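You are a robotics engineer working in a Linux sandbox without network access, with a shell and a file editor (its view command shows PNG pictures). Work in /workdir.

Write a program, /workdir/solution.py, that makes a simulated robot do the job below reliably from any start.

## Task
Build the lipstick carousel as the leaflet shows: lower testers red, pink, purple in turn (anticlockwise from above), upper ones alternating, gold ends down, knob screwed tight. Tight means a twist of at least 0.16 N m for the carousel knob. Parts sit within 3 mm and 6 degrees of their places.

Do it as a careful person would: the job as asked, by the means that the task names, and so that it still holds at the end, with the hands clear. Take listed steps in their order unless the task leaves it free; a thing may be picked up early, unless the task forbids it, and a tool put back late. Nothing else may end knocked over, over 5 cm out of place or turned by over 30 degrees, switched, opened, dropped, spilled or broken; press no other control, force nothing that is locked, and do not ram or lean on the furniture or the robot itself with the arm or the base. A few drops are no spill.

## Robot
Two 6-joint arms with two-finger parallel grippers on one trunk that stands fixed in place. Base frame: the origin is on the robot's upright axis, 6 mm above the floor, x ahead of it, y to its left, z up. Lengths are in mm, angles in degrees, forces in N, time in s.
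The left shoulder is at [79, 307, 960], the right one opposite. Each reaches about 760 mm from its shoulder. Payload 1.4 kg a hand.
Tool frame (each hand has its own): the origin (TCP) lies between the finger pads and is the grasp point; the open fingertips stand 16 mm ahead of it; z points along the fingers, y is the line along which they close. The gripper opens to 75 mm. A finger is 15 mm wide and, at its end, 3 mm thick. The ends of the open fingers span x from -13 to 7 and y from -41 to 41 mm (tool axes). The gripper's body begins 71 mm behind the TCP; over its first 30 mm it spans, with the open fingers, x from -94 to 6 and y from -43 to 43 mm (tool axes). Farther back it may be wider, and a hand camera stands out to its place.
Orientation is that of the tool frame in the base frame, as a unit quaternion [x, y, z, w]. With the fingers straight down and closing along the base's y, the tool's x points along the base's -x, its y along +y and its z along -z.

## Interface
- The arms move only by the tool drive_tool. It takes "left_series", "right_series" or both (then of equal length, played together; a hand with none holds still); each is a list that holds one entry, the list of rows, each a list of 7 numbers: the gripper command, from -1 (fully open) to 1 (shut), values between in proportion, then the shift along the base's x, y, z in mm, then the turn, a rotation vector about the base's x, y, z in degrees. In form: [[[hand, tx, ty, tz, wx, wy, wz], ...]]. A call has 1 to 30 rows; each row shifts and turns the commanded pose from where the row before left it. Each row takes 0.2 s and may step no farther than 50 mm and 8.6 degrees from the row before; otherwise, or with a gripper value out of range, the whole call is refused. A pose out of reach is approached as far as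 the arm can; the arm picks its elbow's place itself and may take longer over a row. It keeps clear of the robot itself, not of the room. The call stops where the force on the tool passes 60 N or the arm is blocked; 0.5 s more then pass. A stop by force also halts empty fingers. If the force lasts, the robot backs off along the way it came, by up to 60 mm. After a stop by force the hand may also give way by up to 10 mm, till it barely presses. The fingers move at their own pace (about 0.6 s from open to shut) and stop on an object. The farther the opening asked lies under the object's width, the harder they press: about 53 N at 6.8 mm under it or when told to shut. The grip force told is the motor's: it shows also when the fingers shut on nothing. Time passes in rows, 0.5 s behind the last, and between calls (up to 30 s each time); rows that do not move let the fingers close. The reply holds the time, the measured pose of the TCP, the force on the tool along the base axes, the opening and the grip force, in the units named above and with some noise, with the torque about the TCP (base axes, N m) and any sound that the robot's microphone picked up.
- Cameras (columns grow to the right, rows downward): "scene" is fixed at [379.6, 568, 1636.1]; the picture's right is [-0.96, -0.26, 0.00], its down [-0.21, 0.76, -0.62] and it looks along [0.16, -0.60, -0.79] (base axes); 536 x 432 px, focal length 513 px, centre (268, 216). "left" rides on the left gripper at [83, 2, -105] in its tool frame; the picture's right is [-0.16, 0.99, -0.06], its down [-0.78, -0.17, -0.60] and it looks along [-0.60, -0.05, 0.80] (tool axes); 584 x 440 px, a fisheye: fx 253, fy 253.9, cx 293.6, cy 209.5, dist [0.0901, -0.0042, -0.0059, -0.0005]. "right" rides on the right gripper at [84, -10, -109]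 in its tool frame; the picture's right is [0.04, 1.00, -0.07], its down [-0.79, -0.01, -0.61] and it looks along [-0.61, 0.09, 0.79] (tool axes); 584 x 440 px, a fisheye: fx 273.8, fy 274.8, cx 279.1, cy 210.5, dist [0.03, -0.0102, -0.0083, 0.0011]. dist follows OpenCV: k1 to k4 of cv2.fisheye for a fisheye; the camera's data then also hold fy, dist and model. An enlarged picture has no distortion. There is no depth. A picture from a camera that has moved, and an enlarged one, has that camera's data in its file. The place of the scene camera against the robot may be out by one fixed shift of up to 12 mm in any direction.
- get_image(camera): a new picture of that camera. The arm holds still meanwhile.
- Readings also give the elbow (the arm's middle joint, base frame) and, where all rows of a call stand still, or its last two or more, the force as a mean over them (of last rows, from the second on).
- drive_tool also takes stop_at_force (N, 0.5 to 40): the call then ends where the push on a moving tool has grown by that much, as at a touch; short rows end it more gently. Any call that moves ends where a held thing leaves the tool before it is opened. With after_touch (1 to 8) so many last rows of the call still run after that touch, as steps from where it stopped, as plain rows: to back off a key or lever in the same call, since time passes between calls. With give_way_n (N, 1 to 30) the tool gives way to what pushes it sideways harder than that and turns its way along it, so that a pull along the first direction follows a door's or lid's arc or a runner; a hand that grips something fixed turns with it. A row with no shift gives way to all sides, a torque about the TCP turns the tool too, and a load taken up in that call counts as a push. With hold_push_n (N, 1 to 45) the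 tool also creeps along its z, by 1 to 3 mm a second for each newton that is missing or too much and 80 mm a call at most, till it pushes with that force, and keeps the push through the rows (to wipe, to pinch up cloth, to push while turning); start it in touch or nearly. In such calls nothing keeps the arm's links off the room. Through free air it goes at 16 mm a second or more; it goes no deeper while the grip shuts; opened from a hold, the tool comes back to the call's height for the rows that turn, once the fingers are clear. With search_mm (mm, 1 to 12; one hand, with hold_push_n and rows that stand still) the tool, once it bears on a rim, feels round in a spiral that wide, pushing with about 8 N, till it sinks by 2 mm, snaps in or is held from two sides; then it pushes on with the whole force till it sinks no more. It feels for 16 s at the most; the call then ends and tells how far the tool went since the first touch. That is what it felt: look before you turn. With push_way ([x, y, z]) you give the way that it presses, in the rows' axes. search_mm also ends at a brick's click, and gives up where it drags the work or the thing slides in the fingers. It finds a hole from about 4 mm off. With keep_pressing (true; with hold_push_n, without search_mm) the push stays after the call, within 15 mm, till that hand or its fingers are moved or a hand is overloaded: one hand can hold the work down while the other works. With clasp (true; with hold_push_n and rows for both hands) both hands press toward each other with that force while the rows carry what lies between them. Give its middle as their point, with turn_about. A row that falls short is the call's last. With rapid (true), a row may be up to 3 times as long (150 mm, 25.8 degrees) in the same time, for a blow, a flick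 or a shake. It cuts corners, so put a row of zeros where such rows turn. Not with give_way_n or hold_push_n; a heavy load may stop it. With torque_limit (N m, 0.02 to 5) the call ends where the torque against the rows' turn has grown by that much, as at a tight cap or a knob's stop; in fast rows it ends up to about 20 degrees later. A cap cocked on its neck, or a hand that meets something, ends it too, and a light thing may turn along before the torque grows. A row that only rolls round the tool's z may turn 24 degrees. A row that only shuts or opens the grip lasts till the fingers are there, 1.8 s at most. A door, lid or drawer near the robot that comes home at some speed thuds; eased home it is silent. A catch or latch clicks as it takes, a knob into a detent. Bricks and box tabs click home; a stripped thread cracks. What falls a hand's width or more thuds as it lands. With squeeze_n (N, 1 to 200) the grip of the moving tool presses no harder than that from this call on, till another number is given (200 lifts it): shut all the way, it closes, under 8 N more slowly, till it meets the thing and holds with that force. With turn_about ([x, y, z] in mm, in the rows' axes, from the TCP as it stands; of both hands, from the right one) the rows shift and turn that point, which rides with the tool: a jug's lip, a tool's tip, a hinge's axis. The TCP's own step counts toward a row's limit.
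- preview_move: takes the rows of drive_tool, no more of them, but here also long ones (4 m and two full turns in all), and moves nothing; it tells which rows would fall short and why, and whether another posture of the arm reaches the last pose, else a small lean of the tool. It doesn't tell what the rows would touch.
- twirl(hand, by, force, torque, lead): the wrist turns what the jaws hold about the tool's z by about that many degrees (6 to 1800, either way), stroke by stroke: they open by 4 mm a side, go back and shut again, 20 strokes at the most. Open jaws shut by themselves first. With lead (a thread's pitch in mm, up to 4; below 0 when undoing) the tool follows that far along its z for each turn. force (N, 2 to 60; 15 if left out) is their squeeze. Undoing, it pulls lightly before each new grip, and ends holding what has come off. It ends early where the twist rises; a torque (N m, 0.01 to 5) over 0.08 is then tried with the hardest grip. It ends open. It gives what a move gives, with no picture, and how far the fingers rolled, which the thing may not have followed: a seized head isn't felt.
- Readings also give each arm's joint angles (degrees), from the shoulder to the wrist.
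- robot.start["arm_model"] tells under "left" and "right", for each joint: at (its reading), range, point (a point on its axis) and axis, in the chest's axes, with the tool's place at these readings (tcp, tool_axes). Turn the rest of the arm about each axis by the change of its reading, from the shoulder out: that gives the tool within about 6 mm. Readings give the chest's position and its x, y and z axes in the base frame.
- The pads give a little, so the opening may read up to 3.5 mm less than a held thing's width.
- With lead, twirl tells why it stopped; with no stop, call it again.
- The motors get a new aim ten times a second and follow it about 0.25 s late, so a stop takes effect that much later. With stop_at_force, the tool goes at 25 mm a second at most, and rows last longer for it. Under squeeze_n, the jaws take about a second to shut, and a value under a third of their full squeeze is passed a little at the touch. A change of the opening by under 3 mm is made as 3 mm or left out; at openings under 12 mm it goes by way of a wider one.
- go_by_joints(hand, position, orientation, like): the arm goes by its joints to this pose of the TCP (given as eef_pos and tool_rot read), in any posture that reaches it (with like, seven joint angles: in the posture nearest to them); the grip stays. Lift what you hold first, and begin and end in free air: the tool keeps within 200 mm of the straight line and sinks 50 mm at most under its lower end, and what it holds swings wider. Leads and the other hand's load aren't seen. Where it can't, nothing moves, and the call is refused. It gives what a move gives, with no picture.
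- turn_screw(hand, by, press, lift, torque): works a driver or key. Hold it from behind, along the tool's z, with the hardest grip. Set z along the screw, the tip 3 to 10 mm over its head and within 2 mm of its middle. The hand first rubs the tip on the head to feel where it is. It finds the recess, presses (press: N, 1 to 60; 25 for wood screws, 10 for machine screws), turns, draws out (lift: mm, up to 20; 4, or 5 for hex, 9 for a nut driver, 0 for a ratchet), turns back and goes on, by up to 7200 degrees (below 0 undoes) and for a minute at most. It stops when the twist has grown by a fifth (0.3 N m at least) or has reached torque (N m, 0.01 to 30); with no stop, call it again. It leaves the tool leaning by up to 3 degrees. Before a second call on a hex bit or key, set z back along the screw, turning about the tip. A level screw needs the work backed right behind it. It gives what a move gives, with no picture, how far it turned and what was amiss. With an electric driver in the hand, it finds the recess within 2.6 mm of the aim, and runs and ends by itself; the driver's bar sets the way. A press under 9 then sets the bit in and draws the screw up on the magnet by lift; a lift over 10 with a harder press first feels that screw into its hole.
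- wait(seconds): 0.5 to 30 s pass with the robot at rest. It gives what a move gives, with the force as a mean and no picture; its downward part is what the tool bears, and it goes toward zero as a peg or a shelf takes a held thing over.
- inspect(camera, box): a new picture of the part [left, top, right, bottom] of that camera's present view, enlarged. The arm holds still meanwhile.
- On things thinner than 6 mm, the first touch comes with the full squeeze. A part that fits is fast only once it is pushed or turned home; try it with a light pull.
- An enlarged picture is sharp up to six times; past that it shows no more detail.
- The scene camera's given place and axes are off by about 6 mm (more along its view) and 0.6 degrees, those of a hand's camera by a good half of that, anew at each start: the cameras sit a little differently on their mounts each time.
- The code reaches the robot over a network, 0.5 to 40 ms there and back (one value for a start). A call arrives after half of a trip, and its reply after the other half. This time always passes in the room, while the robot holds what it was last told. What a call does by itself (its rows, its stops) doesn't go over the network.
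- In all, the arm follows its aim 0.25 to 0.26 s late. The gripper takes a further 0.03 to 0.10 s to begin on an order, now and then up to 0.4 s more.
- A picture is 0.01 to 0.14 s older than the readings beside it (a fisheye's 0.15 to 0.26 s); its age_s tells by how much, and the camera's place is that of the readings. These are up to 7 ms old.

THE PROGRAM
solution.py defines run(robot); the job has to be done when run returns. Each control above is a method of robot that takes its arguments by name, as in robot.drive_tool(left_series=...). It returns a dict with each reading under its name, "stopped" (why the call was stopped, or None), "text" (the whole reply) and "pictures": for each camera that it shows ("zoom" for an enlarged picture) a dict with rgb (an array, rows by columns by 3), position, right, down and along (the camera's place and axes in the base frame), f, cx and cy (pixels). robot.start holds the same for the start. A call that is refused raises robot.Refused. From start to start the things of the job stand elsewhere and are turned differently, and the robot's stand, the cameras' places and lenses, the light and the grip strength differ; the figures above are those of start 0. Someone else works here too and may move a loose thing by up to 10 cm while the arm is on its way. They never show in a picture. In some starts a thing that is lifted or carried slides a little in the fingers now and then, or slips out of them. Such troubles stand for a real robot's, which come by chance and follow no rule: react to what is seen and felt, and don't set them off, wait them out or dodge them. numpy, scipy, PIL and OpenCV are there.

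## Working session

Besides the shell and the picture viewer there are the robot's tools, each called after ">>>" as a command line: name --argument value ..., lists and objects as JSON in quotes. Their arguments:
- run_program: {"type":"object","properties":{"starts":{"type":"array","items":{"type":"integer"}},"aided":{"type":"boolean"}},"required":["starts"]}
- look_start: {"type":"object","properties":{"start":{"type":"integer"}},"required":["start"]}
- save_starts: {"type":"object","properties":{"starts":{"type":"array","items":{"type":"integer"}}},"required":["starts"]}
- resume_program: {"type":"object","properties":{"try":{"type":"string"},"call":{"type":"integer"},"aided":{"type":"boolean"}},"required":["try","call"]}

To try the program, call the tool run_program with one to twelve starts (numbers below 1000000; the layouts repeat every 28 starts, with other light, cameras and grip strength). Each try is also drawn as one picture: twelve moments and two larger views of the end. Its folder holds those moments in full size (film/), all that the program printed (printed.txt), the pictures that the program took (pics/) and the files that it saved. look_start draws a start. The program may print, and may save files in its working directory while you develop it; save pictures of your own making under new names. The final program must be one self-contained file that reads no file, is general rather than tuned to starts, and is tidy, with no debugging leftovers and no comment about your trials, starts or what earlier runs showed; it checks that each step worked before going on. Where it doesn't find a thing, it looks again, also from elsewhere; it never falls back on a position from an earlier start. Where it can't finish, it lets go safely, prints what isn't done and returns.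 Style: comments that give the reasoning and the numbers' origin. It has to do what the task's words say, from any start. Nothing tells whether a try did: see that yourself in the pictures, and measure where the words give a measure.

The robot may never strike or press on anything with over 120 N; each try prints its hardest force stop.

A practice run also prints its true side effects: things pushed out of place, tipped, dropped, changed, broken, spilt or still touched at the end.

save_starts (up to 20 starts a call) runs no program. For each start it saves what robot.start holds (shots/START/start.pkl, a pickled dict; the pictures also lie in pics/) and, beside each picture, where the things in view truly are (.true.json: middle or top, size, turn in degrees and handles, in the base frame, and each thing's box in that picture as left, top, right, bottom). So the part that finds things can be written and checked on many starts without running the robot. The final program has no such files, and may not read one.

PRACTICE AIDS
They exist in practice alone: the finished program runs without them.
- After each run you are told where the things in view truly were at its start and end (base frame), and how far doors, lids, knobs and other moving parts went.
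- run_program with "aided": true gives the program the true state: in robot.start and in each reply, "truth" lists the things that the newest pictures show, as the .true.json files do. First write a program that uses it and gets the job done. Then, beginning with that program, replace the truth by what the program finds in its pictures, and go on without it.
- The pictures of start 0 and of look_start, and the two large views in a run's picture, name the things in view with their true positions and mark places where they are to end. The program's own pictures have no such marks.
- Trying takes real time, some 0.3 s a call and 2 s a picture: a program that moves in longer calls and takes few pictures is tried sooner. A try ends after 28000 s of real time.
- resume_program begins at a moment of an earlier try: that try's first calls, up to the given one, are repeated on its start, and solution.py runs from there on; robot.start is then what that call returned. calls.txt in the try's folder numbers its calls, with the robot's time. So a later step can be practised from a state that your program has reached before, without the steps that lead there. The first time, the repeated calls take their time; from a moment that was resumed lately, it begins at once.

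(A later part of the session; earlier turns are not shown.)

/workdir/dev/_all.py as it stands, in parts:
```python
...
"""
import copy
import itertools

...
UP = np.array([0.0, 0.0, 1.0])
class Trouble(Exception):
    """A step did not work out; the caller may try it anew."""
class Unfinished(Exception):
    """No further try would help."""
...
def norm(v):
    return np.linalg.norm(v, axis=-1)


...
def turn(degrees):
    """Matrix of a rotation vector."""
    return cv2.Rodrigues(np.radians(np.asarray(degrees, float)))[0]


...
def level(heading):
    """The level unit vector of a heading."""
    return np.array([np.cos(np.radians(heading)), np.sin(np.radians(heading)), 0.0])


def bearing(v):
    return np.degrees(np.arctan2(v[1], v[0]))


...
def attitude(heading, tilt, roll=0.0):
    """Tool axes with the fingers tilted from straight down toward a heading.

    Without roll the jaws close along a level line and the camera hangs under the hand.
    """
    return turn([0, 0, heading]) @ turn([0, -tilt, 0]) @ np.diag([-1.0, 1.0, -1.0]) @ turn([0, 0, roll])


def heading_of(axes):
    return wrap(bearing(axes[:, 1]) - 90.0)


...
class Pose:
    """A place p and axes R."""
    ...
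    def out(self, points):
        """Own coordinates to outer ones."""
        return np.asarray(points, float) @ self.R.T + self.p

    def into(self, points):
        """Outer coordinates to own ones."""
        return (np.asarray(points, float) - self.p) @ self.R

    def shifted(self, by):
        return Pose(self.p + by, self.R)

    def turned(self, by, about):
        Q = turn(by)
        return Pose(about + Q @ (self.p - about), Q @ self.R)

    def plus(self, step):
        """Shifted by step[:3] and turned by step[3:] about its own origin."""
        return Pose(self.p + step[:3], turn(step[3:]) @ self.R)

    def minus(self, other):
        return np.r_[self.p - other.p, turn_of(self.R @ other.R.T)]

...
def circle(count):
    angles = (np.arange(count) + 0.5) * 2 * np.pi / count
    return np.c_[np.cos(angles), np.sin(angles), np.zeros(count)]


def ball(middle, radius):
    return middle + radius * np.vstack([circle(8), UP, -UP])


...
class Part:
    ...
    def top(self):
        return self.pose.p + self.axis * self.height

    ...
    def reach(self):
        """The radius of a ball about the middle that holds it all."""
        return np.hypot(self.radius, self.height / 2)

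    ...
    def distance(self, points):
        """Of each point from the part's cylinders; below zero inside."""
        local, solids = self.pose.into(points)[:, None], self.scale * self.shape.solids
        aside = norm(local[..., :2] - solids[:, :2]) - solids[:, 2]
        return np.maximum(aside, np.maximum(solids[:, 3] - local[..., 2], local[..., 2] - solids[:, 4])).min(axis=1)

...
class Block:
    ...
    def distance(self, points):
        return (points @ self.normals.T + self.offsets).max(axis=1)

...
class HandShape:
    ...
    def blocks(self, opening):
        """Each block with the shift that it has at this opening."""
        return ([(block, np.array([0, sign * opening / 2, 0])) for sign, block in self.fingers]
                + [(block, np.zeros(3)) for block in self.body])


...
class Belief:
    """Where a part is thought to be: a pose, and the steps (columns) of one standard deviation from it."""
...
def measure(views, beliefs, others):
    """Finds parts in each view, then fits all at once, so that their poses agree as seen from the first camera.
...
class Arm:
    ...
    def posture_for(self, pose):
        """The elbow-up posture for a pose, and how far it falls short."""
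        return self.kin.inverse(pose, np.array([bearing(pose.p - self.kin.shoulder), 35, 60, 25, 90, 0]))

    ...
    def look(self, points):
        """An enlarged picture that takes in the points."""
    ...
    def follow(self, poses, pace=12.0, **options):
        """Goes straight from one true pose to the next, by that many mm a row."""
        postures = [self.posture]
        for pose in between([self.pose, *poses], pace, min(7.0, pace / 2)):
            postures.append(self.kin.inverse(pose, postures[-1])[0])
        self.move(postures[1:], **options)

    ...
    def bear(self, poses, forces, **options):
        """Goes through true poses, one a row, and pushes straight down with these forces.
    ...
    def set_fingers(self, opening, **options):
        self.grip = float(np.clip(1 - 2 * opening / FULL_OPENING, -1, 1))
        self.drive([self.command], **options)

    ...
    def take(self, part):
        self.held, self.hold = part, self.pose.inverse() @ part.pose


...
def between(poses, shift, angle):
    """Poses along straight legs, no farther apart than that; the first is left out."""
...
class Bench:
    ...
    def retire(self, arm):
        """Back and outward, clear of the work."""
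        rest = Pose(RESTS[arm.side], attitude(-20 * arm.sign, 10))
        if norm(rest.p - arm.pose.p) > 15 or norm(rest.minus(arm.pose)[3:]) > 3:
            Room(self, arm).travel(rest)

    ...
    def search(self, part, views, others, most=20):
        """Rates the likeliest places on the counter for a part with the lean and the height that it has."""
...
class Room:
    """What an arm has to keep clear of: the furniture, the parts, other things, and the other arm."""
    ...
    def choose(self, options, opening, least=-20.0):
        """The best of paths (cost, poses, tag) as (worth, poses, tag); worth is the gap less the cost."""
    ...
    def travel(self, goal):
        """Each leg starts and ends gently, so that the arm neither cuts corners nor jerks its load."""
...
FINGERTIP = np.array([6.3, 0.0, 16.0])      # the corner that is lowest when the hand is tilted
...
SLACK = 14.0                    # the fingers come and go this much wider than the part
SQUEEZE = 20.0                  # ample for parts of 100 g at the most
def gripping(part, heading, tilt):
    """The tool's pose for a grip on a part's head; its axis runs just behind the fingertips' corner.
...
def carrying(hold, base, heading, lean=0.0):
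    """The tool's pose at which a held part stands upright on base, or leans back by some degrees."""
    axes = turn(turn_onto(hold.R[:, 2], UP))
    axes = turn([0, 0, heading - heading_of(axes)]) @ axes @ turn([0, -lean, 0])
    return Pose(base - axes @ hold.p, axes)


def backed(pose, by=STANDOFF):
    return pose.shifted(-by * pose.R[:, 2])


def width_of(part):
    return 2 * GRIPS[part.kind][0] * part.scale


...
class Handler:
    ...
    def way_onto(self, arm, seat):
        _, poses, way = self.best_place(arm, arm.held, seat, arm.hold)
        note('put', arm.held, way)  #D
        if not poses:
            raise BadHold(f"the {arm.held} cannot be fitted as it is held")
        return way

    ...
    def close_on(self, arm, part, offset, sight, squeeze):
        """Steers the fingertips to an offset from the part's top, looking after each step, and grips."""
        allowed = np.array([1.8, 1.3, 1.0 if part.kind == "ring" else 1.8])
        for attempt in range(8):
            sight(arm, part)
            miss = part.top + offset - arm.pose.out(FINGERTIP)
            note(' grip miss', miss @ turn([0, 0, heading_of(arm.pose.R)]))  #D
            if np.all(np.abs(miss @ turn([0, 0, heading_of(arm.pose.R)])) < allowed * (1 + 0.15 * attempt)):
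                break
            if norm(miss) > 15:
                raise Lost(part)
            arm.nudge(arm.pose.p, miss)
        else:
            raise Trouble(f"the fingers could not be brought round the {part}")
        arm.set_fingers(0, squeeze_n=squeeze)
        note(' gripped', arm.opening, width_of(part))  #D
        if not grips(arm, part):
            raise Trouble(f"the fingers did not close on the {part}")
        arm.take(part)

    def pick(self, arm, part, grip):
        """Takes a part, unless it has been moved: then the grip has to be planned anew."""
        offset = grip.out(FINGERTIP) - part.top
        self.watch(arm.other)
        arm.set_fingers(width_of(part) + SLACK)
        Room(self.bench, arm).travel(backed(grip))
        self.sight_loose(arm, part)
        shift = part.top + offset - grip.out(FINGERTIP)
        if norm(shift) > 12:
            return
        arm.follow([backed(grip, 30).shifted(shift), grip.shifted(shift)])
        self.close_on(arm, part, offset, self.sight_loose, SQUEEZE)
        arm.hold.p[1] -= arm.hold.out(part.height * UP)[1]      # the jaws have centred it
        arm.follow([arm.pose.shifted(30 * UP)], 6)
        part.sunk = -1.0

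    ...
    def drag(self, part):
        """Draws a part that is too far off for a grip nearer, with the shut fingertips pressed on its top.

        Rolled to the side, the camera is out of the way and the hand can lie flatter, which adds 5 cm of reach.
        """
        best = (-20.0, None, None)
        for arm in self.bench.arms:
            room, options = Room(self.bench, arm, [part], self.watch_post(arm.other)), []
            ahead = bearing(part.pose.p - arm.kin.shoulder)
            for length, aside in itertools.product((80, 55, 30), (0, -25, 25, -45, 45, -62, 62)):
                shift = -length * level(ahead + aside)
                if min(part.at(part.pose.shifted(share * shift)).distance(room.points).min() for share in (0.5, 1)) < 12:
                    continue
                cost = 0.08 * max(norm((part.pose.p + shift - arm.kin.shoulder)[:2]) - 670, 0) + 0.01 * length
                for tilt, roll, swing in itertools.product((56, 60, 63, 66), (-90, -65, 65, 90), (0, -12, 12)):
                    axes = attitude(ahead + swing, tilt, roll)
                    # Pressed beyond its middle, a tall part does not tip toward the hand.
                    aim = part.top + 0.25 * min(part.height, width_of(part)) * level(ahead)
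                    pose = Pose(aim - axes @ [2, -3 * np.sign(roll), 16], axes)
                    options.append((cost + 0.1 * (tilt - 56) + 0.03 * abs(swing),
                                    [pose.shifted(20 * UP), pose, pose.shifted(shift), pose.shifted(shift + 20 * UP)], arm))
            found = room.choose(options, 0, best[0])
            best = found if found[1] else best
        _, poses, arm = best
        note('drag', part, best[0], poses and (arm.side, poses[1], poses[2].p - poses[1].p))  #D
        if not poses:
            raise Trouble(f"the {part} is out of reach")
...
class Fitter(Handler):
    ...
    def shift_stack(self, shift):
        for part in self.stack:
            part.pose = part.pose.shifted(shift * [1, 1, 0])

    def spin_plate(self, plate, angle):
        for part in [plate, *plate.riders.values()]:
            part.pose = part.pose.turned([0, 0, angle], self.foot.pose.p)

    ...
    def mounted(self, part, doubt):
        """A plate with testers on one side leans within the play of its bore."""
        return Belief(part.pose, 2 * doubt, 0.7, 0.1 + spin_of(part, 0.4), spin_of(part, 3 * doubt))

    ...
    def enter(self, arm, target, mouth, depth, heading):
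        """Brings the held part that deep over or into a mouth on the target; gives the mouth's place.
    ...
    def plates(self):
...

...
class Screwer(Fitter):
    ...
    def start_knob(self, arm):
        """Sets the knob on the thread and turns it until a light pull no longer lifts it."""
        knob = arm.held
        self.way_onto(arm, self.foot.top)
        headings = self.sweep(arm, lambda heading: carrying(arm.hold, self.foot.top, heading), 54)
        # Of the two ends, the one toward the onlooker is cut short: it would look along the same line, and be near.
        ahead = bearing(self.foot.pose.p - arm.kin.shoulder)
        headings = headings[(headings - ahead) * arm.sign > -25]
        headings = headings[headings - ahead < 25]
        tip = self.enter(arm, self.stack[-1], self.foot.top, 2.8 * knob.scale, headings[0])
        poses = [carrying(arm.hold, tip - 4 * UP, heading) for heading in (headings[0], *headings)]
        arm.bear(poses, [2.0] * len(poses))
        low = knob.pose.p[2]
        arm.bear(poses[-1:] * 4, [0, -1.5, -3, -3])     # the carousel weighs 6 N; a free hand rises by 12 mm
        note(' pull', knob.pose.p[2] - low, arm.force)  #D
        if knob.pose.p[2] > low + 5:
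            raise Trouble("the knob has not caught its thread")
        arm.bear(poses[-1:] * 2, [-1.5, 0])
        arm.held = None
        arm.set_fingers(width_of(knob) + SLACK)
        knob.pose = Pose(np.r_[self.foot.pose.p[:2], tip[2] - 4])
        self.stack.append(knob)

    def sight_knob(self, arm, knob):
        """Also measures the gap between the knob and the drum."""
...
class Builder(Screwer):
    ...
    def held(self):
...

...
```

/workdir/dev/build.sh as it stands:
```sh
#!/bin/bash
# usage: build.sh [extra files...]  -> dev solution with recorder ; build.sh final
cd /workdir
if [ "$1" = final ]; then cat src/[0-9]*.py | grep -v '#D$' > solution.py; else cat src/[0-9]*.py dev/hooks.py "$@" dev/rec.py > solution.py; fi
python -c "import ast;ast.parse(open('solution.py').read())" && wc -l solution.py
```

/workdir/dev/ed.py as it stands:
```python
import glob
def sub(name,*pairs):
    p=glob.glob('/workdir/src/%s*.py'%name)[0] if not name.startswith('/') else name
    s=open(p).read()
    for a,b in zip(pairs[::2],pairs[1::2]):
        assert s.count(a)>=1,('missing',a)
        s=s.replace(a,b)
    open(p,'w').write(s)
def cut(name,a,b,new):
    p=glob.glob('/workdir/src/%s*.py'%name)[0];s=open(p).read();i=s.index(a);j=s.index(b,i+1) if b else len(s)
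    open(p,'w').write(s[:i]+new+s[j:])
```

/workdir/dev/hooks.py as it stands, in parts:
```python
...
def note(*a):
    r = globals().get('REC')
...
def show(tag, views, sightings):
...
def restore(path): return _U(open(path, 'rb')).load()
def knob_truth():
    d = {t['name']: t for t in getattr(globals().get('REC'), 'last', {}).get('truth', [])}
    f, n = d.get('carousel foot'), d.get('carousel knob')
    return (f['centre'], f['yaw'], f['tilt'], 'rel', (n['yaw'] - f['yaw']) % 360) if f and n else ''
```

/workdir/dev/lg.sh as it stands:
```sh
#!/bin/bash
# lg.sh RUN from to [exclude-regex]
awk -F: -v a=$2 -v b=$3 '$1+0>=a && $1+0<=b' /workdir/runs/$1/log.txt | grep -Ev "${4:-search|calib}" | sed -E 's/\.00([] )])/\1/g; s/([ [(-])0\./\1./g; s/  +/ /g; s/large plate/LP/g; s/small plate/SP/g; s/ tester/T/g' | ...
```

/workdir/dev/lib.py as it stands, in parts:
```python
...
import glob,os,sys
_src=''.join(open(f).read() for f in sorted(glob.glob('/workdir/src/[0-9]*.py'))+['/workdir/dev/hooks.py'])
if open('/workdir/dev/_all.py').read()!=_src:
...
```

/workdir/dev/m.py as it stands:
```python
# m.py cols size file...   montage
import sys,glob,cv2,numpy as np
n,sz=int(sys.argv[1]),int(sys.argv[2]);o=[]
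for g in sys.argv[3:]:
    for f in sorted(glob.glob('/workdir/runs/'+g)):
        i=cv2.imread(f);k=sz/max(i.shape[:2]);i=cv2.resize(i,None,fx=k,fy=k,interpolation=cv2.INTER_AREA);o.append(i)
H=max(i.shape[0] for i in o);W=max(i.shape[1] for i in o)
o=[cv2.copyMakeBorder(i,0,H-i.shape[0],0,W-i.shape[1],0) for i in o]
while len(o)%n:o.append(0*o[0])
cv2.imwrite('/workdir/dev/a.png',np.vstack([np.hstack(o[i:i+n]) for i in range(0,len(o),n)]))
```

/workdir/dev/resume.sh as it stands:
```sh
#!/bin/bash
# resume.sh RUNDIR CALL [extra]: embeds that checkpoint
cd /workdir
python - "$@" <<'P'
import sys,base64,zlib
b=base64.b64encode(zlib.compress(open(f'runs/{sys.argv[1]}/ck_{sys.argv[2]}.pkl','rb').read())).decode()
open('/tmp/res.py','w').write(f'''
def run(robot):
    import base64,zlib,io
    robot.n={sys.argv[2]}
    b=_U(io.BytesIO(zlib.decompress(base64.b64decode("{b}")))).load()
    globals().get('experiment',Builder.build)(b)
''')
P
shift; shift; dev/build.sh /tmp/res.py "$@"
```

```bash
cd /workdir && cat > dev/kn.py <<'E'
import sys,glob,re
for g in sys.argv[1:]:
  for d in sorted(glob.glob('/workdir/runs/'+g)):
    o=[];t=''
    for l in open(d+'/log.txt'):
        if 'pressed' in l:t=l.split()[-1]
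        if 'STOP' in l and 'torque' in l:t='row'+l.split('row ')[1].split()[0]
        if 'STROKE' in l:
            w=l.split();m=re.search(r'\) (-?[\d.]+) \S+ rel (\S+)\)',l)
            o.append((float(w[3]),'p%d %s%s'%(float(w[3]),('y%s r%s '%m.groups()) if m else 'g'+w[2]+' ',t)));t=''
    i=next((i for i,x in enumerate(o) if x[0]>0),None)
    if i is not None:print(d[14:],' | '.join(x[1] for x in o[max(i-1,len(o)-6):]))
E
python dev/kn.py '01[4-9]*' '02[0-6]*'
```

```text
024_start56 p0 g2.68  | p20 g2.64 0.03 | p20 g1.96 -0.03 | p20 g1.78 0.09 | p20 g1.52 row7 | p20 g1.89 row3
024_start58 p0 g3.08  | p20 g2.61 0.07 | p20 g2.48 0.01 | p20 g2.29 row21 | p20 g1.99 row3
024_start72 p20 g2.50 0.05 | p20 g2.29 0.01 | p20 g2.35 0.10 | p20 g2.24 0.12 | p20 g1.96 row6 | p20 g1.61 row2
025_start57 p20 g2.94 0.00 | p20 g2.67 0.01 | p20 g2.49 0.00 | p20 g2.38 0.00 | p20 g2.10 row14 | p20 g1.97 row3
025_start59 p0 g3.02  | p20 g2.75 0.04 | p20 g2.56 0.22 | p24 g2.16 row4 | p24 g2.26 row3
025_start60 p20 g2.92 -0.02 | p20 g2.74 0.09 | p20 g2.49 -0.02 | p20 g1.95 0.03 | p20 g2.10 row12 | p20 g2.02 row4
025_start62 p0 g2.84  | p20 g3.93 -0.01 | p20 g3.39 0.15 | p24 g3.68 row7 | p24 g1.84 row3
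025_start63 p0 g2.99  | p20 g2.70 0.03 | p20 g2.32 0.03 | p20 g2.16 0.13 | p20 g1.88 row3 | p20 g1.89 row3
025_start64 p20 g2.86 0.02 | p20 g2.69 0.00 | p20 g2.50 0.18 | p24 g2.28 0.06 | p24 g2.03 row15 | p24 g1.96 row3
025_start65 p0 g3.07  | p20 g2.79 0.06 | p20 g2.47 0.03 | p20 g2.25 0.00 | p20 g2.14 row12 | p20 g2.06 row3
025_start66 p20 g2.92 0.05 | p20 g2.69 0.10 | p20 g2.49 0.06 | p20 g2.24 0.22 | p24 g2.06 row3 | p24 g1.99 row3
026_start67 p0 g2.94  | p20 g2.10 0.08 | p20 g1.91 0.04 | p20 g0.30 0.12 | p20 g2.03 row4 | p20 g1.77 row3
026_start68 p20 g2.76 0.02 | p20 g2.26 0.07 | p20 g2.39 0.05 | p20 g2.13 0.08 | p20 g1.66 row4 | p20 g1.62 row3
026_start71 p0 g2.85  | p20 g2.62 0.01 | p20 g2.40 row20 | p20 g2.23 row3
026_start73 p20 g2.74 0.01 | p20 g2.47 0.04 | p20 g2.28 0.06 | p20 g2.11 0.08 | p20 g1.92 row10 | p20 g1.65 row3
026_start74 p20 g3.06 0.08 | p20 g2.90 -0.04 | p20 g2.22 0.01 | p20 g2.56 0.04 | p20 g1.86 row16 | p20 g1.88 row3
026_start76 p0 g2.94  | p20 g2.70 0.11 | p20 g2.48 0.11 | p20 g2.28 0.09 | p20 g2.07 row9 | p20 g1.97 row3
026_start77 p0 g3.07  | p20 g2.71 0.07 | p20 g2.52 0.09 | p20 g2.31 0.16 | p24 g2.10 row4 | p24 g2.16 row3
026_start79 p20 g2.61 0.18 | p24 g2.35 0.02 | p24 g2.14 0.04 | p24 g2.23 0.06 | p24 g1.72 row12 | p24 g2.01 row3
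```

```bash
cd /workdir && ls dev | tr '\n' ' '; for r in 015 016 017 018 019 020 021; do d=runs/${r}_start30; echo "== $d $(ls $d | grep -v '^d_\|^ck_' | tr '\n' ' ')"; cat $d/log.txt $d/printed.txt 2>/dev/null | grep -E "rel|STROKE|TWIST|yaw" | grep -v TRUTH | tail -7 | sed -E 's/\.00([] )])/\1/g; s/([ [(-])0\./\1./g; s/  +/ /g' | cut -c1-170; done
```

```text
_all.py a.png all0.png all12.png all24.png b.png build.sh dims.py e1.py e2.py e3.py e4.py e5.py e6.py e7.py e8.py e9.py ed.py exp_base.py fitk.py hooks.py kin.py kn.py knobs.json lg.sh lib.py lm.py m.py m1.py mont.py moves.py mv.py rec.py replay.py resume.sh rr.py sfm.py st.py t1.py t10.py t11.py t12.py t13.py t14.py t15.py t16.py t17.py t18.py t19.py t2.py t20.py t21.py t22.py t23.py t24.py t25.py t26.py t27.py t28.py t29.py t3.py t30.py t31.py t32.py t33.py t34.py t35.py t4.py t40.py t41.py t42.py t43.py t44.py t45.py t46.py t5.py t6.py t7.py t8.py t9.py x_drop.py == runs/015_start30 calls.txt film.png log.txt printed.txt rec.pkl 
== runs/016_start30 calls.txt film.png log.txt printed.txt rec.pkl 
== runs/017_start30 calls.txt film.png log.txt printed.txt 
== runs/018_start30 calls.txt film.png log.txt printed.txt rec.pkl 
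== runs/019_start30 calls.txt film.png log.txt printed.txt rec.pkl 
== runs/020_start30 calls.txt film.png log.txt printed.txt rec.pkl 
825: (67 12) h -65.2 F [-.40 .20 10.70] T [-.16 -.07 .18] (483 74 848) -17 0 rel 120.00
826: (67 20) h -65.2 F [.40 .80 18.60] T [-.13 -.04 .11] (483 74 848) -17 0 rel 120.00
827: (71 20) h -68.4 F [.80 -.10 17.80] T [-.17 -.01 .26] (483 71 848) -19 0 rel 119.00
828: (75 20) h -71.9 F [1.20 .60 18.30] T [-.39 -.01 .15] (482 69 848) -22 0 rel 119.00
829: (79 20) h -75.6 F [1.40 -2 17.70] T [-.44 0 .31] (482 65 848) -26 0 rel 120.00
830: (79 8) h -76.5 F [.70 .70 7.70] T [-.29 .06 .10] (482 65 848) -26 0 rel 119.00
831: (77 0) h -76.4 F [.10 -1 .30] T [0 -.17 .09] (482 64 848) -26 0 rel 119.00
== runs/021_start30 calls.txt film.png log.txt printed.txt rec.pkl 
787: (85 15) .12 h -55.5 F [1.30 3.20 3.90] T [-.11 .18 -.12] (486 74 848) -17 0 rel 128.00
788: (20 15) 0 h -20.6 F [.30 .10 14.30] T [.11 -.03 -.09] (484 72 848) -3 0 rel 149.00
789: (90 15) .17 h -43.6 F [2.40 .30 1.10] T [.01 .06 .01] (485 72 848) -2 0 rel 125.00
790: (20 15) 0 h -20.9 F [-.30 -.30 15.80] T [.13 .01 -.15] (487 74 848) 12 0 rel 133.00
791: (90 15) .22 h -36.3 F [2.30 2.10 3.60] T [-.17 .18 -.05] (490 79 848) 11 0 rel 120.00
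792: (20 15) 0 h -20.6 F [.80 1.10 12.90] T [.13 -.07 -.09] (484 76 848) 14 0 rel 132.00
793: (90 15) .27 h -91.1 F [3.40 1.40 12.60] T [-.23 .05 .06] (457 38 848) -43 0 rel 120.00
```

```bash
cd /workdir && for r in 020 021; do d=runs/${r}_start30; echo "== $d"; cat $d/log.txt | grep -E " rel " | sed -E 's/\.00([] )]|$)/\1/g; s/([ [(-])0\./\1./g; s/  +/ /g; s/F \[\S+ \S+ (\S+)\]/F\1/; s/T \[\S+ \S+ (\S+)\]/T\1/; s/ 848\)/)/' | cut -c1-100; done; ls -t dev/e*.py /tmp/*.py | head; grep -l knob_truth dev/*.py /tmp/*.py
```

```text
== runs/020_start30
782: (15 0) h -13.9 F.60 T.05 (485 74) 24 0 rel 129
783: (30 0) h -29.1 F-1.10 T.09 (484 73) 11 0 rel 127
784: (40 0) h -38.7 F-1 T.11 (484 74) 1 0 rel 127
785: (45 0) h -43.9 F-1 T.09 (484 73) -4 0 rel 127
786: (45 12) h -43.9 F11.50 T.03 (484 73) -4 0 rel 127
787: (42 12) h -42.9 F12.30 T-.12 (484 73) -4 0 rel 128
788: (39 12) h -39.7 F10.50 T-.08 (484 73) -4 0 rel 131
789: (36 12) h -36.9 F12 T-.14 (484 73) -4 0 rel 134
790: (33 12) h -33.9 F10.10 T-.11 (484 73) -4 0 rel 137
791: (30 12) h -30.8 F11.70 T-.10 (484 73) -4 0 rel 140
792: (27 12) h -27.8 F10.30 T-.03 (484 73) -4 0 rel 143
793: (24 12) h -24.3 F12.10 T-.04 (484 73) -4 0 rel 146
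794: (21 12) h -21.4 F10.10 T-.09 (484 73) -4 0 rel 149
795: (18 12) h -18.2 F10.80 T-.08 (484 73) -4 0 rel 153
796: (15 12) h -15.2 F11.90 T-.01 (484 73) -4 0 rel 156
797: (12 12) h -12.6 F10.10 T-.08 (484 73) -4 0 rel 158
798: (9 12) h -9.8 F10.60 T-.05 (484 73) -4 0 rel 161
799: (6 12) h -6.4 F10.10 T-.08 (484 73) -4 0 rel 165
800: (3 12) h -3.3 F10.60 T-.02 (484 73) -4 0 rel 168
801: (0 12) h -.6 F9.80 T-.03 (484 73) -4 0 rel 170
802: (0 0) h -.0 F-1 T-.05 (484 73) -4 0 rel 171
803: (3 0) h -2.4 F.50 T.05 (484 73) -4 0 rel 169
804: (6 0) h -5.5 F-.50 T.06 (484 73) -4 0 rel 166
805: (9 0) h -8.3 F1.80 T.03 (484 73) -4 0 rel 163
806: (12 0) h -11.4 F2.10 T-.03 (484 73) -4 0 rel 160
807: (15 0) h -14.4 F1.80 T.04 (484 73) -4 0 rel 157
808: (18 0) h -17.6 F.20 T.05 (484 73) -4 0 rel 154
809: (21 0) h -20.4 F.60 T0 (484 73) -4 0 rel 151
810: (24 0) h -23.8 F-1.60 T0 (484 73) -4 0 rel 148
811: (27 0) h -26.7 F-.50 T0 (484 73) -4 0 rel 145
812: (30 0) h -29.6 F-1 T.05 (484 72) -4 0 rel 142
813: (33 0) h -32.2 F-1.20 T.06 (484 72) -4 0 rel 139
814: (36 0) h -35.3 F.60 T.01 (484 72) -4 0 rel 136
815: (39 0) h -38.2 F0 T.04 (484 73) -4 0 rel 134
816: (42 0) h -41.1 F-.60 T.06 (483 73) -5 0 rel 132
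817: (45 0) h -44.2 F.60 T.05 (483 73) -7 0 rel 131
818: (48 0) h -47.2 F.10 T.07 (483 74) -10 0 rel 131
819: (51 0) h -50.1 F-.40 T.07 (483 74) -12 0 rel 130
820: (51 6) h -50.2 F4.70 T.03 (483 74) -12 0 rel 130
821: (55 6) h -53.8 F4.50 T.04 (483 74) -12 0 rel 126
822: (59 6) h -57.7 F3.80 T.14 (483 74) -12 0 rel 123
823: (59 12) h -57.9 F11.30 T.07 (483 74) -13 0 rel 123
824: (63 12) h -61.6 F9.60 T.15 (483 74) -13 0 rel 120
825: (67 12) h -65.2 F10.70 T.18 (483 74) -17 0 rel 120
826: (67 20) h -65.2 F18.60 T.11 (483 74) -17 0 rel 120
827: (71 20) h -68.4 F17.80 T.26 (483 71) -19 0 rel 119
828: (75 20) h -71.9 F18.30 T.15 (482 69) -22 0 rel 119
829: (79 20) h -75.6 F17.70 T.31 (482 65) -26 0 rel 120
830: (79 8) h -76.5 F7.70 T.10 (482 65) -26 0 rel 119
831: (77 0) h -76.4 F.30 T.09 (482 64) -26 0 rel 119
== runs/021_start30
782: (60 0) 0 h -59.1 F.60 T.15 (484 72) -21 0 rel 129
783: (60 12) 0 h -58.9 F10.10 T.10 (484 72) -21 0 rel 129
784: (0 12) 0 h -.6 F9.80 T0 (484 72) -21 0 rel 187
785: (0 15) 0 h -.2 F11.80 T.01 (484 72) -21 0 rel 187
786: (85 15) .12 h -54.1 F.60 T-.02 (484 72) -20 0 rel 133
787: (85 15) .12 h -55.5 F3.90 T-.12 (486 74) -17 0 rel 128
788: (20 15) 0 h -20.6 F14.30 T-.09 (484 72) -3 0 rel 149
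789: (90 15) .17 h -43.6 F1.10 T.01 (485 72) -2 0 rel 125
790: (20 15) 0 h -20.9 F15.80 T-.15 (487 74) 12 0 rel 133
791: (90 15) .22 h -36.3 F3.60 T-.05 (490 79) 11 0 rel 120
792: (20 15) 0 h -20.6 F12.90 T-.09 (484 76) 14 0 rel 132
793: (90 15) .27 h -91.1 F12.60 T.06 (457 38) -43 0 rel 120
/tmp/e1.py
dev/e9.py
dev/e8.py
dev/e7.py
dev/e6.py
dev/e5.py
dev/e4.py
dev/ed.py
dev/e3.py
dev/e2.py
dev/_all.py
dev/hooks.py
```

```bash
cd /workdir && cat > src/85_knob.py <<'E'
# --------------------------------------------------------------------------
# The knob
# --------------------------------------------------------------------------

TIGHT = 0.30            # N m: the task's 0.16, and 0.14 for the friction in the torque reading
HOLD_DOWN = 18.0        # each hand's push; from 25 N on the wrist gives so far that the robot takes it as blocked
RIM = (62.0, 10.2)      # radius and height of the strip of the foot that fingertips reach under the plate


class Screwer(Fitter):
    """Screws the knob on.  No hand reaches it from straight above, so a tilted hand swings round it."""

    def __init__(self, bench):
        super().__init__(bench)
        self.gap, self.gaps = 9.0, []       # between the knob and the drum: as last seen, and before each stroke

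    def sweep(self, arm, pose_at, most):
        """The headings, clockwise and 6 degrees apart, of the widest swing round the knob within reach."""
        ahead = bearing(self.foot.pose.p - arm.kin.shoulder)
        ends = []
        for sign in (1, -1):
            swing = 0
            while swing < most and arm.posture_for(pose_at(ahead + sign * (swing + 12)))[1] < 0.3:
                swing += 6
            ends.append(ahead + sign * swing)
        return np.arange(ends[0], ends[1] - 1, -6)

    def start_knob(self, arm):
        """Sets the knob on the thread and gives it a first turn."""
        self.way_onto(arm, self.foot.top)
        headings = self.sweep(arm, lambda heading: carrying(arm.hold, self.foot.top, heading), 54)
        # Of the two ends, the one toward the onlooker is cut short: it would look along the same line, and be near.
        ahead = bearing(self.foot.pose.p - arm.kin.shoulder)
        headings = headings[(headings - ahead) * arm.sign > -25]
        headings = headings[headings - ahead < 25]
        tip = self.enter(arm, self.stack[-1], self.foot.top, 2.8 * arm.held.scale, headings[0])
        poses = [carrying(arm.hold, tip - 4 * UP, heading) for heading in (headings[0], *headings)]
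        arm.bear(poses, [2.0] * len(poses))
        if not self.caught(arm, poses[-1]):
            raise Trouble("the knob has not caught its thread")

    def caught(self, arm, pose):
        """Whether a light pull from a pose fails to lift the held knob; if so, it is mounted and let go."""
        knob, low = arm.held, arm.held.pose.p[2]
        arm.bear([pose] * 4, [0, -1.5, -3, -3])     # the carousel weighs 6 N; a free hand rises by 12 mm
        note(' pull', knob.pose.p[2] - low, arm.force)  #D
        if knob.pose.p[2] > low + 5:
            return False
        arm.bear([pose] * 2, [-1.5, 0])
        arm.held, knob.pose = None, Pose(self.foot.top - 4 * UP)
        self.stack.append(knob)
        arm.set_fingers(width_of(knob) + SLACK)
        return True

    def sight_knob(self, arm, knob):
        """Also measures the gap between the knob and the drum."""
        drum = self.stack[-2]
        twins = measure([arm.look(ball(drum.top, 40))],
                        {part: Belief(part.pose, 2, 1, 0.3) for part in (knob, drum)}, self.bench.parts)
        self.shift_stack(twins[knob].pose.p - knob.pose.p)
        knob.pose = Pose(twins[knob].pose.p)
        self.gap = (knob.pose.p[2] - twins[drum].top[2]) / knob.scale

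    @contextlib.contextmanager
    def on_knob(self, arm, knob, swing, squeeze):
        """Grips the knob anew, and gives the poses of a stroke, 3 degrees apart; afterward it lets go."""
        tilt = np.interp(norm((knob.pose.p - arm.kin.shoulder)[:2]), (540, 620), (50, 60))      # flatter reaches farther
        headings = self.sweep(arm, lambda heading: gripping(knob, heading, tilt), swing)
        grip = gripping(knob, headings[0], tilt)
        if norm(grip.out(FINGERTIP) - arm.pose.out(FINGERTIP)) > 15:
            arm.set_fingers(width_of(knob) + SLACK)
            Room(self.bench, arm).travel(backed(grip))
            self.sight_knob(arm, knob)
        back = np.linspace(heading_of(arm.pose.R), headings[0], int(abs(heading_of(arm.pose.R) - headings[0]) / 6.8) + 2)
        arm.follow([gripping(knob, heading, tilt) for heading in back[1:]], 14)
        self.close_on(arm, knob, gripping(knob, headings[0], tilt).out(FINGERTIP) - knob.top, self.sight_knob, squeeze)
        self.gaps.append(self.gap)
        note('STROKE', self.gap, squeeze, knob_truth())  #D
        try:
            yield [arm.pose.turned([0, 0, -angle], knob.pose.p) for angle in np.arange(0, np.ptp(headings) + 1, 3)]
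        finally:
            arm.set_fingers(width_of(knob) + SLACK)

    @contextlib.contextmanager
    def on_foot(self, arm):
        """Holds the loose foot, which would turn along at 0.05 N m: shut fingertips press on its rim, under the plate."""
        plate, options = self.plates()[0], []
        for (cost, heading), tilt, roll in itertools.product(self.headings(arm, plate.pose.p), (68, 64, 60), (-90, 90)):
            offset = self.foot.scale * (RIM[1] * UP - RIM[0] * level(heading))
            pose = pressing(self.foot.pose.p + offset, heading, tilt, roll)
            before = pose.shifted(5 * UP - 14 * level(heading))
            options.append((cost + 0.2 * (68 - tilt), [backed(before), before, pose], None))
        poses = Room(self.bench, arm, [self.foot, plate]).choose(options, 0)[1]
        note('pin', poses)  #D
        if not poses:
            raise Trouble("the foot cannot be held")
        arm.set_fingers(0, squeeze_n=200)
        Room(self.bench, arm).travel(poses[0])
        shift = np.zeros(3)
        try:
            for pose in (poses[1], poses[2].shifted(2.5 * UP), poses[2]):
                twin = measure([arm.look(ball(plate.pose.p, plate.radius))], {plate: self.mounted(plate, 1.3)},
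                               self.bench.parts)[plate]
                self.spin_plate(plate, twin.pose.minus(plate.pose)[5])
                shift = twin.pose.p - plate.pose.p
                note(' pin miss', pose.p + shift - arm.pose.p, shift)  #D
                arm.follow([pose.shifted(shift)], 5, free=pose is poses[1])
            ramp = np.linspace(0, HOLD_DOWN, 7)
            arm.bear([pose.shifted(shift)] * 7, ramp)
            yield
            arm.bear([pose.shifted(shift)] * 7, ramp[::-1])
        finally:
            arm.bear([poses[2].shifted(shift + 2.5 * UP), *(pose.shifted(shift) for pose in between(poses[1::-1], 12, 5))],
                     np.zeros(9))

    def runs_free(self):
        """The knob meets the post's shoulder 2 mm over the drum; a free stroke takes it down by a third of a mm.

        Of three gaps the middle one counts, as a glint on the knob can spoil one.
        """
        now, before = np.median(self.gaps[-3:] or self.gap), np.median(self.gaps[-9:-6] or np.inf)
        return 3.5 < now < before - 0.5

    def gets_tight(self, arm, poses):
        """A stroke under a push, which keeps the carousel from tipping; it ends early where the knob is tight."""
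        ramp = np.linspace(0, HOLD_DOWN, 7)
        arm.bear(poses[:1] * 7, ramp)
        flex = arm.pose.minus(poses[0])
        before = arm.torque[2]  #D
        try:
            arm.bear(poses[1:], [HOLD_DOWN] * len(poses), torque_limit=TIGHT)
        except Stopped as stop:
            # The robot's new command is the pose that it read under the push, when the links were bent.
            arm.command = arm.command.plus(flex)
            arm.bear([min(poses, key=lambda pose: abs(pose.minus(arm.pose)[5]))], [0])
            return "torque" in str(stop)
        note(' pressed', arm.force, arm.other.force, arm.torque[2] - before)  #D
        arm.bear(poses[-1:] * 7, ramp[::-1])
        return False

    def tighten(self, arm, knob):
        self.bench.retire(arm.other)
        while self.runs_free():
            with self.on_knob(arm, knob, 54, SQUEEZE) as poses:
                arm.bear(poses[2::2], [0.5] * len(poses))
        tights = []
        with self.on_foot(arm.other):
            # Over a long stroke the torque reading drifts, so a second one from a new grip has to confirm it.
            while tights[-2:] != [True, True] and len(tights) < 12:
                with self.on_knob(arm, knob, 30, 200) as poses:
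                    tights.append(self.gets_tight(arm, poses))
        arm.follow([backed(arm.pose)])
        if tights[-2:] != [True, True]:
            raise Trouble("the knob was not felt to be tight")
        if np.median(self.gaps[-3:]) > 4.5:
            raise Unfinished("the knob is tight, but not down")


E
python - <<'E'
import sys;sys.path.insert(0,'/workdir/dev')
from ed import *
sub('00','import copy\n','import contextlib\nimport copy\n')
sub('80','''def backed(pose''','''def pressing(place, heading, tilt, roll):
    """The tool's pose at which the shut fingertips press on a place.

    Rolled to the side, the camera is out of the way and the hand can lie flatter.
    """
    axes = attitude(heading, tilt, roll)
    return Pose(place - axes @ [2, -3 * np.sign(roll), 16], axes)


def backed(pose''',
'''with the shut fingertips pressed on its top.

        Rolled to the side, the camera is out of the way and the hand can lie flatter, which adds 5 cm of reach.
        """''','''by fingertips on its top; they reach 5 cm farther."""''',
'''                    axes = attitude(ahead + swing, tilt, roll)
''','',
'pose = Pose(aim - axes @ [2, -3 * np.sign(roll), 16], axes)','pose = pressing(aim, ahead + swing, tilt, roll)',
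'''            raise Trouble(f"the fingers did not close on the {part}")
        arm.take(part)
''','''            raise Trouble(f"the fingers did not close on the {part}")
''',
'''self.sight_loose, SQUEEZE)
''','''self.sight_loose, SQUEEZE)
        arm.take(part)
''')
sub('90','''            arm.held = None
        if arm.held:
            on_post = norm((arm.held.middle - self.foot.top)[:2]) < 15
''','''            arm.held = None
        on_post = arm.held and norm((arm.held.middle - self.foot.top)[:2]) < 15
        if on_post and arm.held.kind == "knob" and arm.held.pose.p[2] < self.foot.top[2]:
            self.caught(arm, arm.pose)      # or the whole carousel would come along
        if arm.held:
''')
cut('/workdir/dev/hooks.py',"    d = {t['name']: t for t in getattr(","    f, n =","    d = {t['name']: t for t in getattr(globals().get('REC'), 'truth', None) or []}\n")
E
sed -i 's/s.n = 0$/s.n = 0; s.truth = None/' dev/rec.py; ls runs/028_start111/ck* runs/028_start110/ck* | xargs -n1 basename | tr '\n' ' '
cat > dev/t47.py <<'E'
from lib import *
# pin planning on all recorded final checkpoints
for d in sorted(glob.glob('/workdir/runs/02[568]*')):
    c=sorted(glob.glob(d+'/ck_*.pkl'),key=lambda s:int(s.split('_')[-1][:-4]))
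    b=None
    for f in c:
        try: x=restore(f)
        except Exception as e: continue
        if x.stack[-1].kind=='knob': b=x;break
    if not b: continue
    knob=b.stack[-1];w=min(b.bench.arms,key=lambda arm:norm(arm.pose.p-knob.pose.p));arm=w.other
    tilt0=np.interp(norm((knob.pose.p-w.kin.shoulder)[:2]),(540,620),(50,60))
    hs=b.sweep(w,lambda h:gripping(knob,h,tilt0),30)
    plate,options=b.plates()[0],[]
    for (cost,heading),tilt,roll in itertools.product(b.headings(arm,plate.pose.p),(68,64,60),(-90,90)):
        pose=pressing(b.foot.pose.p+b.foot.scale*(RIM[1]*UP-RIM[0]*level(heading)),heading,tilt,roll);before=pose.shifted(5*UP-14*level(heading))
        options.append((cost+0.2*(68-tilt),[backed(before),before,pose],(round(heading),tilt,roll)))
    o=[]
    for h in (hs[0],hs[-1]):
        r=Room(b.bench,arm,[b.foot,plate],gripping(knob,h,tilt0)).choose(options,0);o.append((round(r[0],1),r[2]))
    P=r[1] and r[1][2]
    g=P and min(bl.distance(P.into(plate.pose.out(plate.radius*circle(200)))-sh).min() for bl,sh in arm.shape.blocks(0))
    print(d[14:],b.foot.pose.p,arm.side,o,'plate gap %.1f'%(g or 0))
E
cd dev; python t47.py
```

```text
ck_120.pkl ck_151.pkl ck_183.pkl ck_221.pkl ck_271.pkl ck_303.pkl ck_341.pkl ck_370.pkl ck_402.pkl ck_433.pkl ck_44.pkl ck_468.pkl ck_498.pkl ck_533.pkl ck_575.pkl ck_611.pkl ck_636.pkl ck_72.pkl ck_788.pkl ck_808.pkl ck_830.pkl ck_837.pkl ck_845.pkl ck_896.pkl ck_945.pkl ck_1010.pkl ck_104.pkl ck_1086.pkl ck_1122.pkl ck_1129.pkl ck_138.pkl ck_170.pkl ck_205.pkl ck_241.pkl ck_281.pkl ck_332.pkl ck_362.pkl ck_365.pkl ck_44.pkl ck_447.pkl ck_469.pkl ck_506.pkl ck_538.pkl ck_577.pkl ck_612.pkl ck_639.pkl ck_669.pkl ck_77.pkl ck_828.pkl ck_854.pkl ck_936.pkl 025_start57 [521.88  60.95 750.3 ] left [(5.2, (-27, 64, -90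)), (5.2, (-27, 64, -90))] plate gap 3.9
025_start59 [558.08   2.87 743.09] left [(5.2, (-31, 64, -90)), (5.2, (-31, 64, -90))] plate gap 3.9
025_start60 [500.34  -5.83 744.65] left [(5.2, (-35, 64, -90)), (5.2, (-35, 64, -90))] plate gap 4.4
025_start62 [539.56  42.31 748.66] left [(5.2, (-28, 64, -90)), (5.2, (-28, 64, -90))] plate gap 3.3
025_start63 [533.45 -70.82 746.95] left [(5.2, (-38, 64, -90)), (5.2, (-38, 64, -90))] plate gap 3.3
025_start64 [526.19 -41.09 743.77] left [(5.2, (-36, 64, -90)), (5.2, (-36, 64, -90))] plate gap 3.6
025_start65 [517.    81.98 736.88] left [(4.7, (-41, 64, -90)), (4.7, (-41, 64, -90))] plate gap 4.1
025_start66 [524.25  12.19 733.94] left [(5.2, (-32, 64, -90)), (5.2, (-32, 64, -90))] plate gap 3.8
026_start67 [509.29  -3.4  736.92] left [(5.2, (-34, 64, -90)), (5.2, (-34, 64, -90))] plate gap 3.1
026_start68 [514.64 -52.65 731.11] left [(5.2, (-38, 64, -90)), (5.2, (-38, 64, -90))] plate gap 4.3
026_start71 [497.93  30.91 747.78] left [(5.0, (-40, 64, -90)), (5.0, (-40, 64, -90))] plate gap 3.9
026_start73 [572.39  -6.53 750.98] left [(5.2, (-31, 64, -90)), (5.2, (-31, 64, -90))] plate gap 4.3
026_start74 [498.52 -17.54 733.63] left [(5.2, (-36, 64, 90)), (5.2, (-36, 64, 90))] plate gap 4.4
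026_start76 [539.09  54.66 734.21] left [(5.0, (-35, 64, -90)), (5.0, (-35, 64, -90))] plate gap 3.3
026_start77 [541.37 -22.38 744.61] left [(5.2, (-34, 64, -90)), (5.2, (-34, 64, -90))] plate gap 3.9
026_start79 [519.78  -5.63 738.62] left [(5.2, (-34, 64, -90)), (5.2, (-34, 64, -90))] plate gap 4.2
028_start103 [554.02  34.57 743.39] left [(5.2, (-28, 64, -90)), (5.2, (-28, 64, -90))] plate gap 3.0
028_start106 [594.39 -31.88 731.52] left [(5.2, (-32, 64, -90)), (5.2, (-32, 64, -90))] plate gap 3.1
028_start108 [514.63  74.13 733.91] left [(5.0, (-34, 64, -90)), (5.0, (-34, 64, -90))] plate gap 3.9
028_start109 [533.32 -78.94 744.44] left [(5.2, (-39, 64, -90)), (5.2, (-39, 64, -90))] plate gap 3.4
028_start110 [558.48  27.88 733.43] left [(5.2, (-29, 64, -90)), (5.2, (-29, 64, -90))] plate gap 3.3
028_start111 [557.38 -18.93 731.76] left [(5.2, (-33, 64, -90)), (5.2, (-33, 64, -90))] plate gap 3.0
028_start97 [502.36 -52.66 742.33] left [(5.2, (-39, 64, -90)), (5.2, (-39, 64, -90))] plate gap 3.1
028_start98 [502.08   5.17 742.14] left [(5.2, (-34, 64, -90)), (5.2, (-34, 64, -90))] plate gap 3.3Traceback (most recent call last):
  File "<stdin>", line 38, in <module>
  File "/workdir/dev/ed.py", line 10, in cut
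    p=glob.glob('/workdir/src/%s*.py'%name)[0];s=open(p).read();i=s.index(a);j=s.index(b,i+1) if b else len(s)
      ~~~~~~~~~~~~~~~~~~~~~~~~~~~~~~~~~~~~~^^^
IndexError: list index out of range
```

```bash
cd /workdir && python - <<'E'
import sys;sys.path.insert(0,'/workdir/dev')
from ed import *
sub('/workdir/dev/hooks.py',"getattr(globals().get('REC'), 'last', {}).get('truth', [])}","getattr(globals().get('REC'), 'truth', None) or []}")
E
cat > dev/x_pin.py <<'E'

def experiment(b):
    b.gaps=[];b.gap=9;arm=b.bench.right;knob=b.stack[-1]
    arm.held=None;knob.pose=Pose(np.r_[b.foot.pose.p[:2],knob.pose.p[2]])
    arm.set_fingers(width_of(knob)+SLACK)
    def tr(*tag):
        arm.look(ball(knob.middle,20));note('X',*tag,'h %.1f'%heading_of(arm.pose.R),arm.force,arm.torque[2],'L',arm.other.pose.p,arm.other.force,knob_truth())
    with b.on_foot(arm.other):
        show('pin',[arm.other.look(ball(arm.other.pose.p,40))],[])
        with b.on_knob(arm,knob,30,200) as poses:
            at=lambda a:poses[0].turned([0,0,-a],knob.pose.p)
            ramp=np.linspace(0,HOLD_DOWN,7)
            arm.bear(poses[:1]*7,ramp);tr(0)
            for a in [-6,-12,-18,-24,*range(-20,49,4)]:
                arm.bear([at(a)]*2,[HOLD_DOWN]*2);tr(a)
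            show('pin',[arm.other.look(ball(arm.other.pose.p,40))],[])
            arm.bear([at(a)]*7,ramp[::-1]);tr('up')
    tr('end')
E
dev/resume.sh 028_start111 828 dev/x_pin.py
```

```text
2634 solution.py
```

>>> resume_program --try "028_start111" --call 828 --aided true

```text
start 111: the program ran to its end; ended at 1093 s after 14 calls; force stops 0; side effects: the hand isn't clear of lc knob; picture: runs/029_start111/film.png
truly, at the start (base frame, mm): carousel foot middle [555.0, -19.0, 832.0], turned -91.0 degrees; thrust ring middle [676.0, -6.0, 735.0], turned -76.0 degrees; thrust ring middle [654.0, 320.0, 735.0], turned -110.0 degrees; large carousel plate middle [643.0, 217.0, 748.0], turned -75.0 degrees; spacer tube middle [461.0, 275.0, 754.0], turned -120.0 degrees; small carousel plate middle [450.0, 196.0, 748.0], turned -105.0 degrees; sign drum middle [633.0, -133.0, 752.0], turned -134.0 degrees; red lipstick tester middle [456.0, -227.0, 767.0], turned -151.0 degrees; pink lipstick tester middle [505.0, -196.0, 767.0], turned 151.0 degrees; purple lipstick tester middle [477.0, -112.0, 767.0], turned 79.0 degrees; red lipstick tester middle [519.0, -120.0, 767.0], turned 142.0 degrees; pink lipstick tester middle [470.0, -150.0, 767.0], turned 3.0 degrees; purple lipstick tester middle [491.0, -273.0, 767.0], turned 82.0 degrees; orange lipstick tester middle [512.0, -158.0, 767.0], turned -107.0 degrees; brown lipstick tester middle [463.0, -189.0, 767.0], turned -51.0 degrees; orange lipstick tester middle [449.0, -265.0, 767.0], turned -47.0 degrees
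truly, at the end (base frame, mm): carousel foot middle [568.0, -10.0, 832.0], turned -173.0 degrees; thrust ring middle [568.0, -10.0, 752.0], turned -45.0 degrees; large carousel plate middle [568.0, -10.0, 773.0], turned -81.0 degrees; spacer tube middle [568.0, -10.0, 813.0], turned -45.0 degrees; small carousel plate middle [568.0, -10.0, 861.0], turned 24.0 degrees; sign drum middle [568.0, -10.0, 899.0], turned 158.0 degrees; red lipstick tester middle [531.0, -39.0, 792.0], turned -133.0 degrees; pink lipstick tester middle [575.0, -58.0, 792.0], turned -132.0 degrees; purple lipstick tester middle [613.0, -28.0, 792.0], turned -142.0 degrees; red lipstick tester middle [607.0, 20.0, 792.0], turned -26.0 degrees; pink lipstick tester middle [562.0, 38.0, 792.0], turned -48.0 degrees; purple lipstick tester middle [524.0, 8.0, 792.0], turned 97.0 degrees; orange lipstick tester middle [582.0, 26.0, 880.0], turned -174.0 degrees; brown lipstick tester middle [605.0, -25.0, 880.0], turned 105.0 degrees; orange lipstick tester middle [553.0, -46.0, 880.0], turned 48.0 degrees; brown lipstick tester middle [532.0, 5.0, 880.0], turned 88.0 degrees
<run_path>.Lost: the knob is not seen where it should be
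real 129 cpu 2 MB 150
```

```bash
cd /workdir && dev/lg.sh 029_start111 828 900 | head -40; python dev/m.py 3 420 '029_start111/d_*'
```

```text
829: pin (<[443.2 4.2 775.6] h82.1 t0.0> <[483.3 -1.3 755.8] h82.1 t0.0> <[497.1 -3.2 750.8] h82.1 t0.0>)
831: move left 28 <[444.5 4.2 773.1] h80.9 t1.4> miss [.05 -.60 .49 .09 -.24 .57] F [1.10 -.30 1.20] op .00
832: find LP .72 .74 .97 .78
832: meas ((LP [1.69 3.55 -1.14 -.10 .20 -5.54])) (.73) [-0 -0 0 0 -0 -0]
832: pin miss [40.44 -2.02 -18.36] [1.69 3.55 -1.14]
833: move left 9 <[487. 1.1 754.4] h81.3 t0.9> miss [-.02 -.43 .61 .19 -.29 .51] F [.30 .20 .60] op .00
834: find LP .70 .79 .94 .78
834: meas ((LP [2.31 3.92 -1.19 -0 .15 .22])) (.80) [-0 -0 0 0 -0 -0]
834: pin miss [12.41 -.48 -2.24] [2.31 3.92 -1.19]
835: move left 3 <[499.5 .6 752.3] h81.5 t0.7> miss [-.12 -.28 -.01 .75 -.38 .42] F [-.30 .50 .90] op .00
836: find LP .65 .82 .86 .74
836: meas ((LP [2.44 4.02 -1.39 -.06 .18 .04])) (.81) [-0 -0 0 0 -0 -0]
836: pin miss [.11 .22 -2.81] [2.44 4.02 -1.39]
837: move left 1 <[500.4 .1 750.2] h82.5 t-.3> miss [-.03 -.19 .17 .41 -.10 .01] F [-1 .50 1.20] op .00
838: move left 7 <[494.8 2.7 739. ] h80.1 t1.8> miss [-.21 6.10 3.84 24.52 -1.72 -3.85] F [-.10 -.10 17.20] op .00
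840: move right 1 <[557.3 -27.7 926.1] h58.5 t52.1> miss [.08 -.94 .32 -2.72 -1.04 .08] F [.60 .70 -.80] op 41.70
841: find knob .79 .86 .80 .81
841: find drum .86 .74 .51 .74
841: meas ((knob [1.68 2.33 .48 -.05 .03 -0]) (drum [1.60 3.98 -.01 -.17 .06 0])) (.86 .74) [-0 -0 -0 0 -0 -0]
841: grip miss [11.28 -1.45 15.24]
842: move left 5 <[446.3 9.3 774.6] h81.8 t0.1> miss [.29 .02 -.16 .40 .40 .40] F [.90 -.10 -1.20] op .00
842: Traceback (most recent call last):
```

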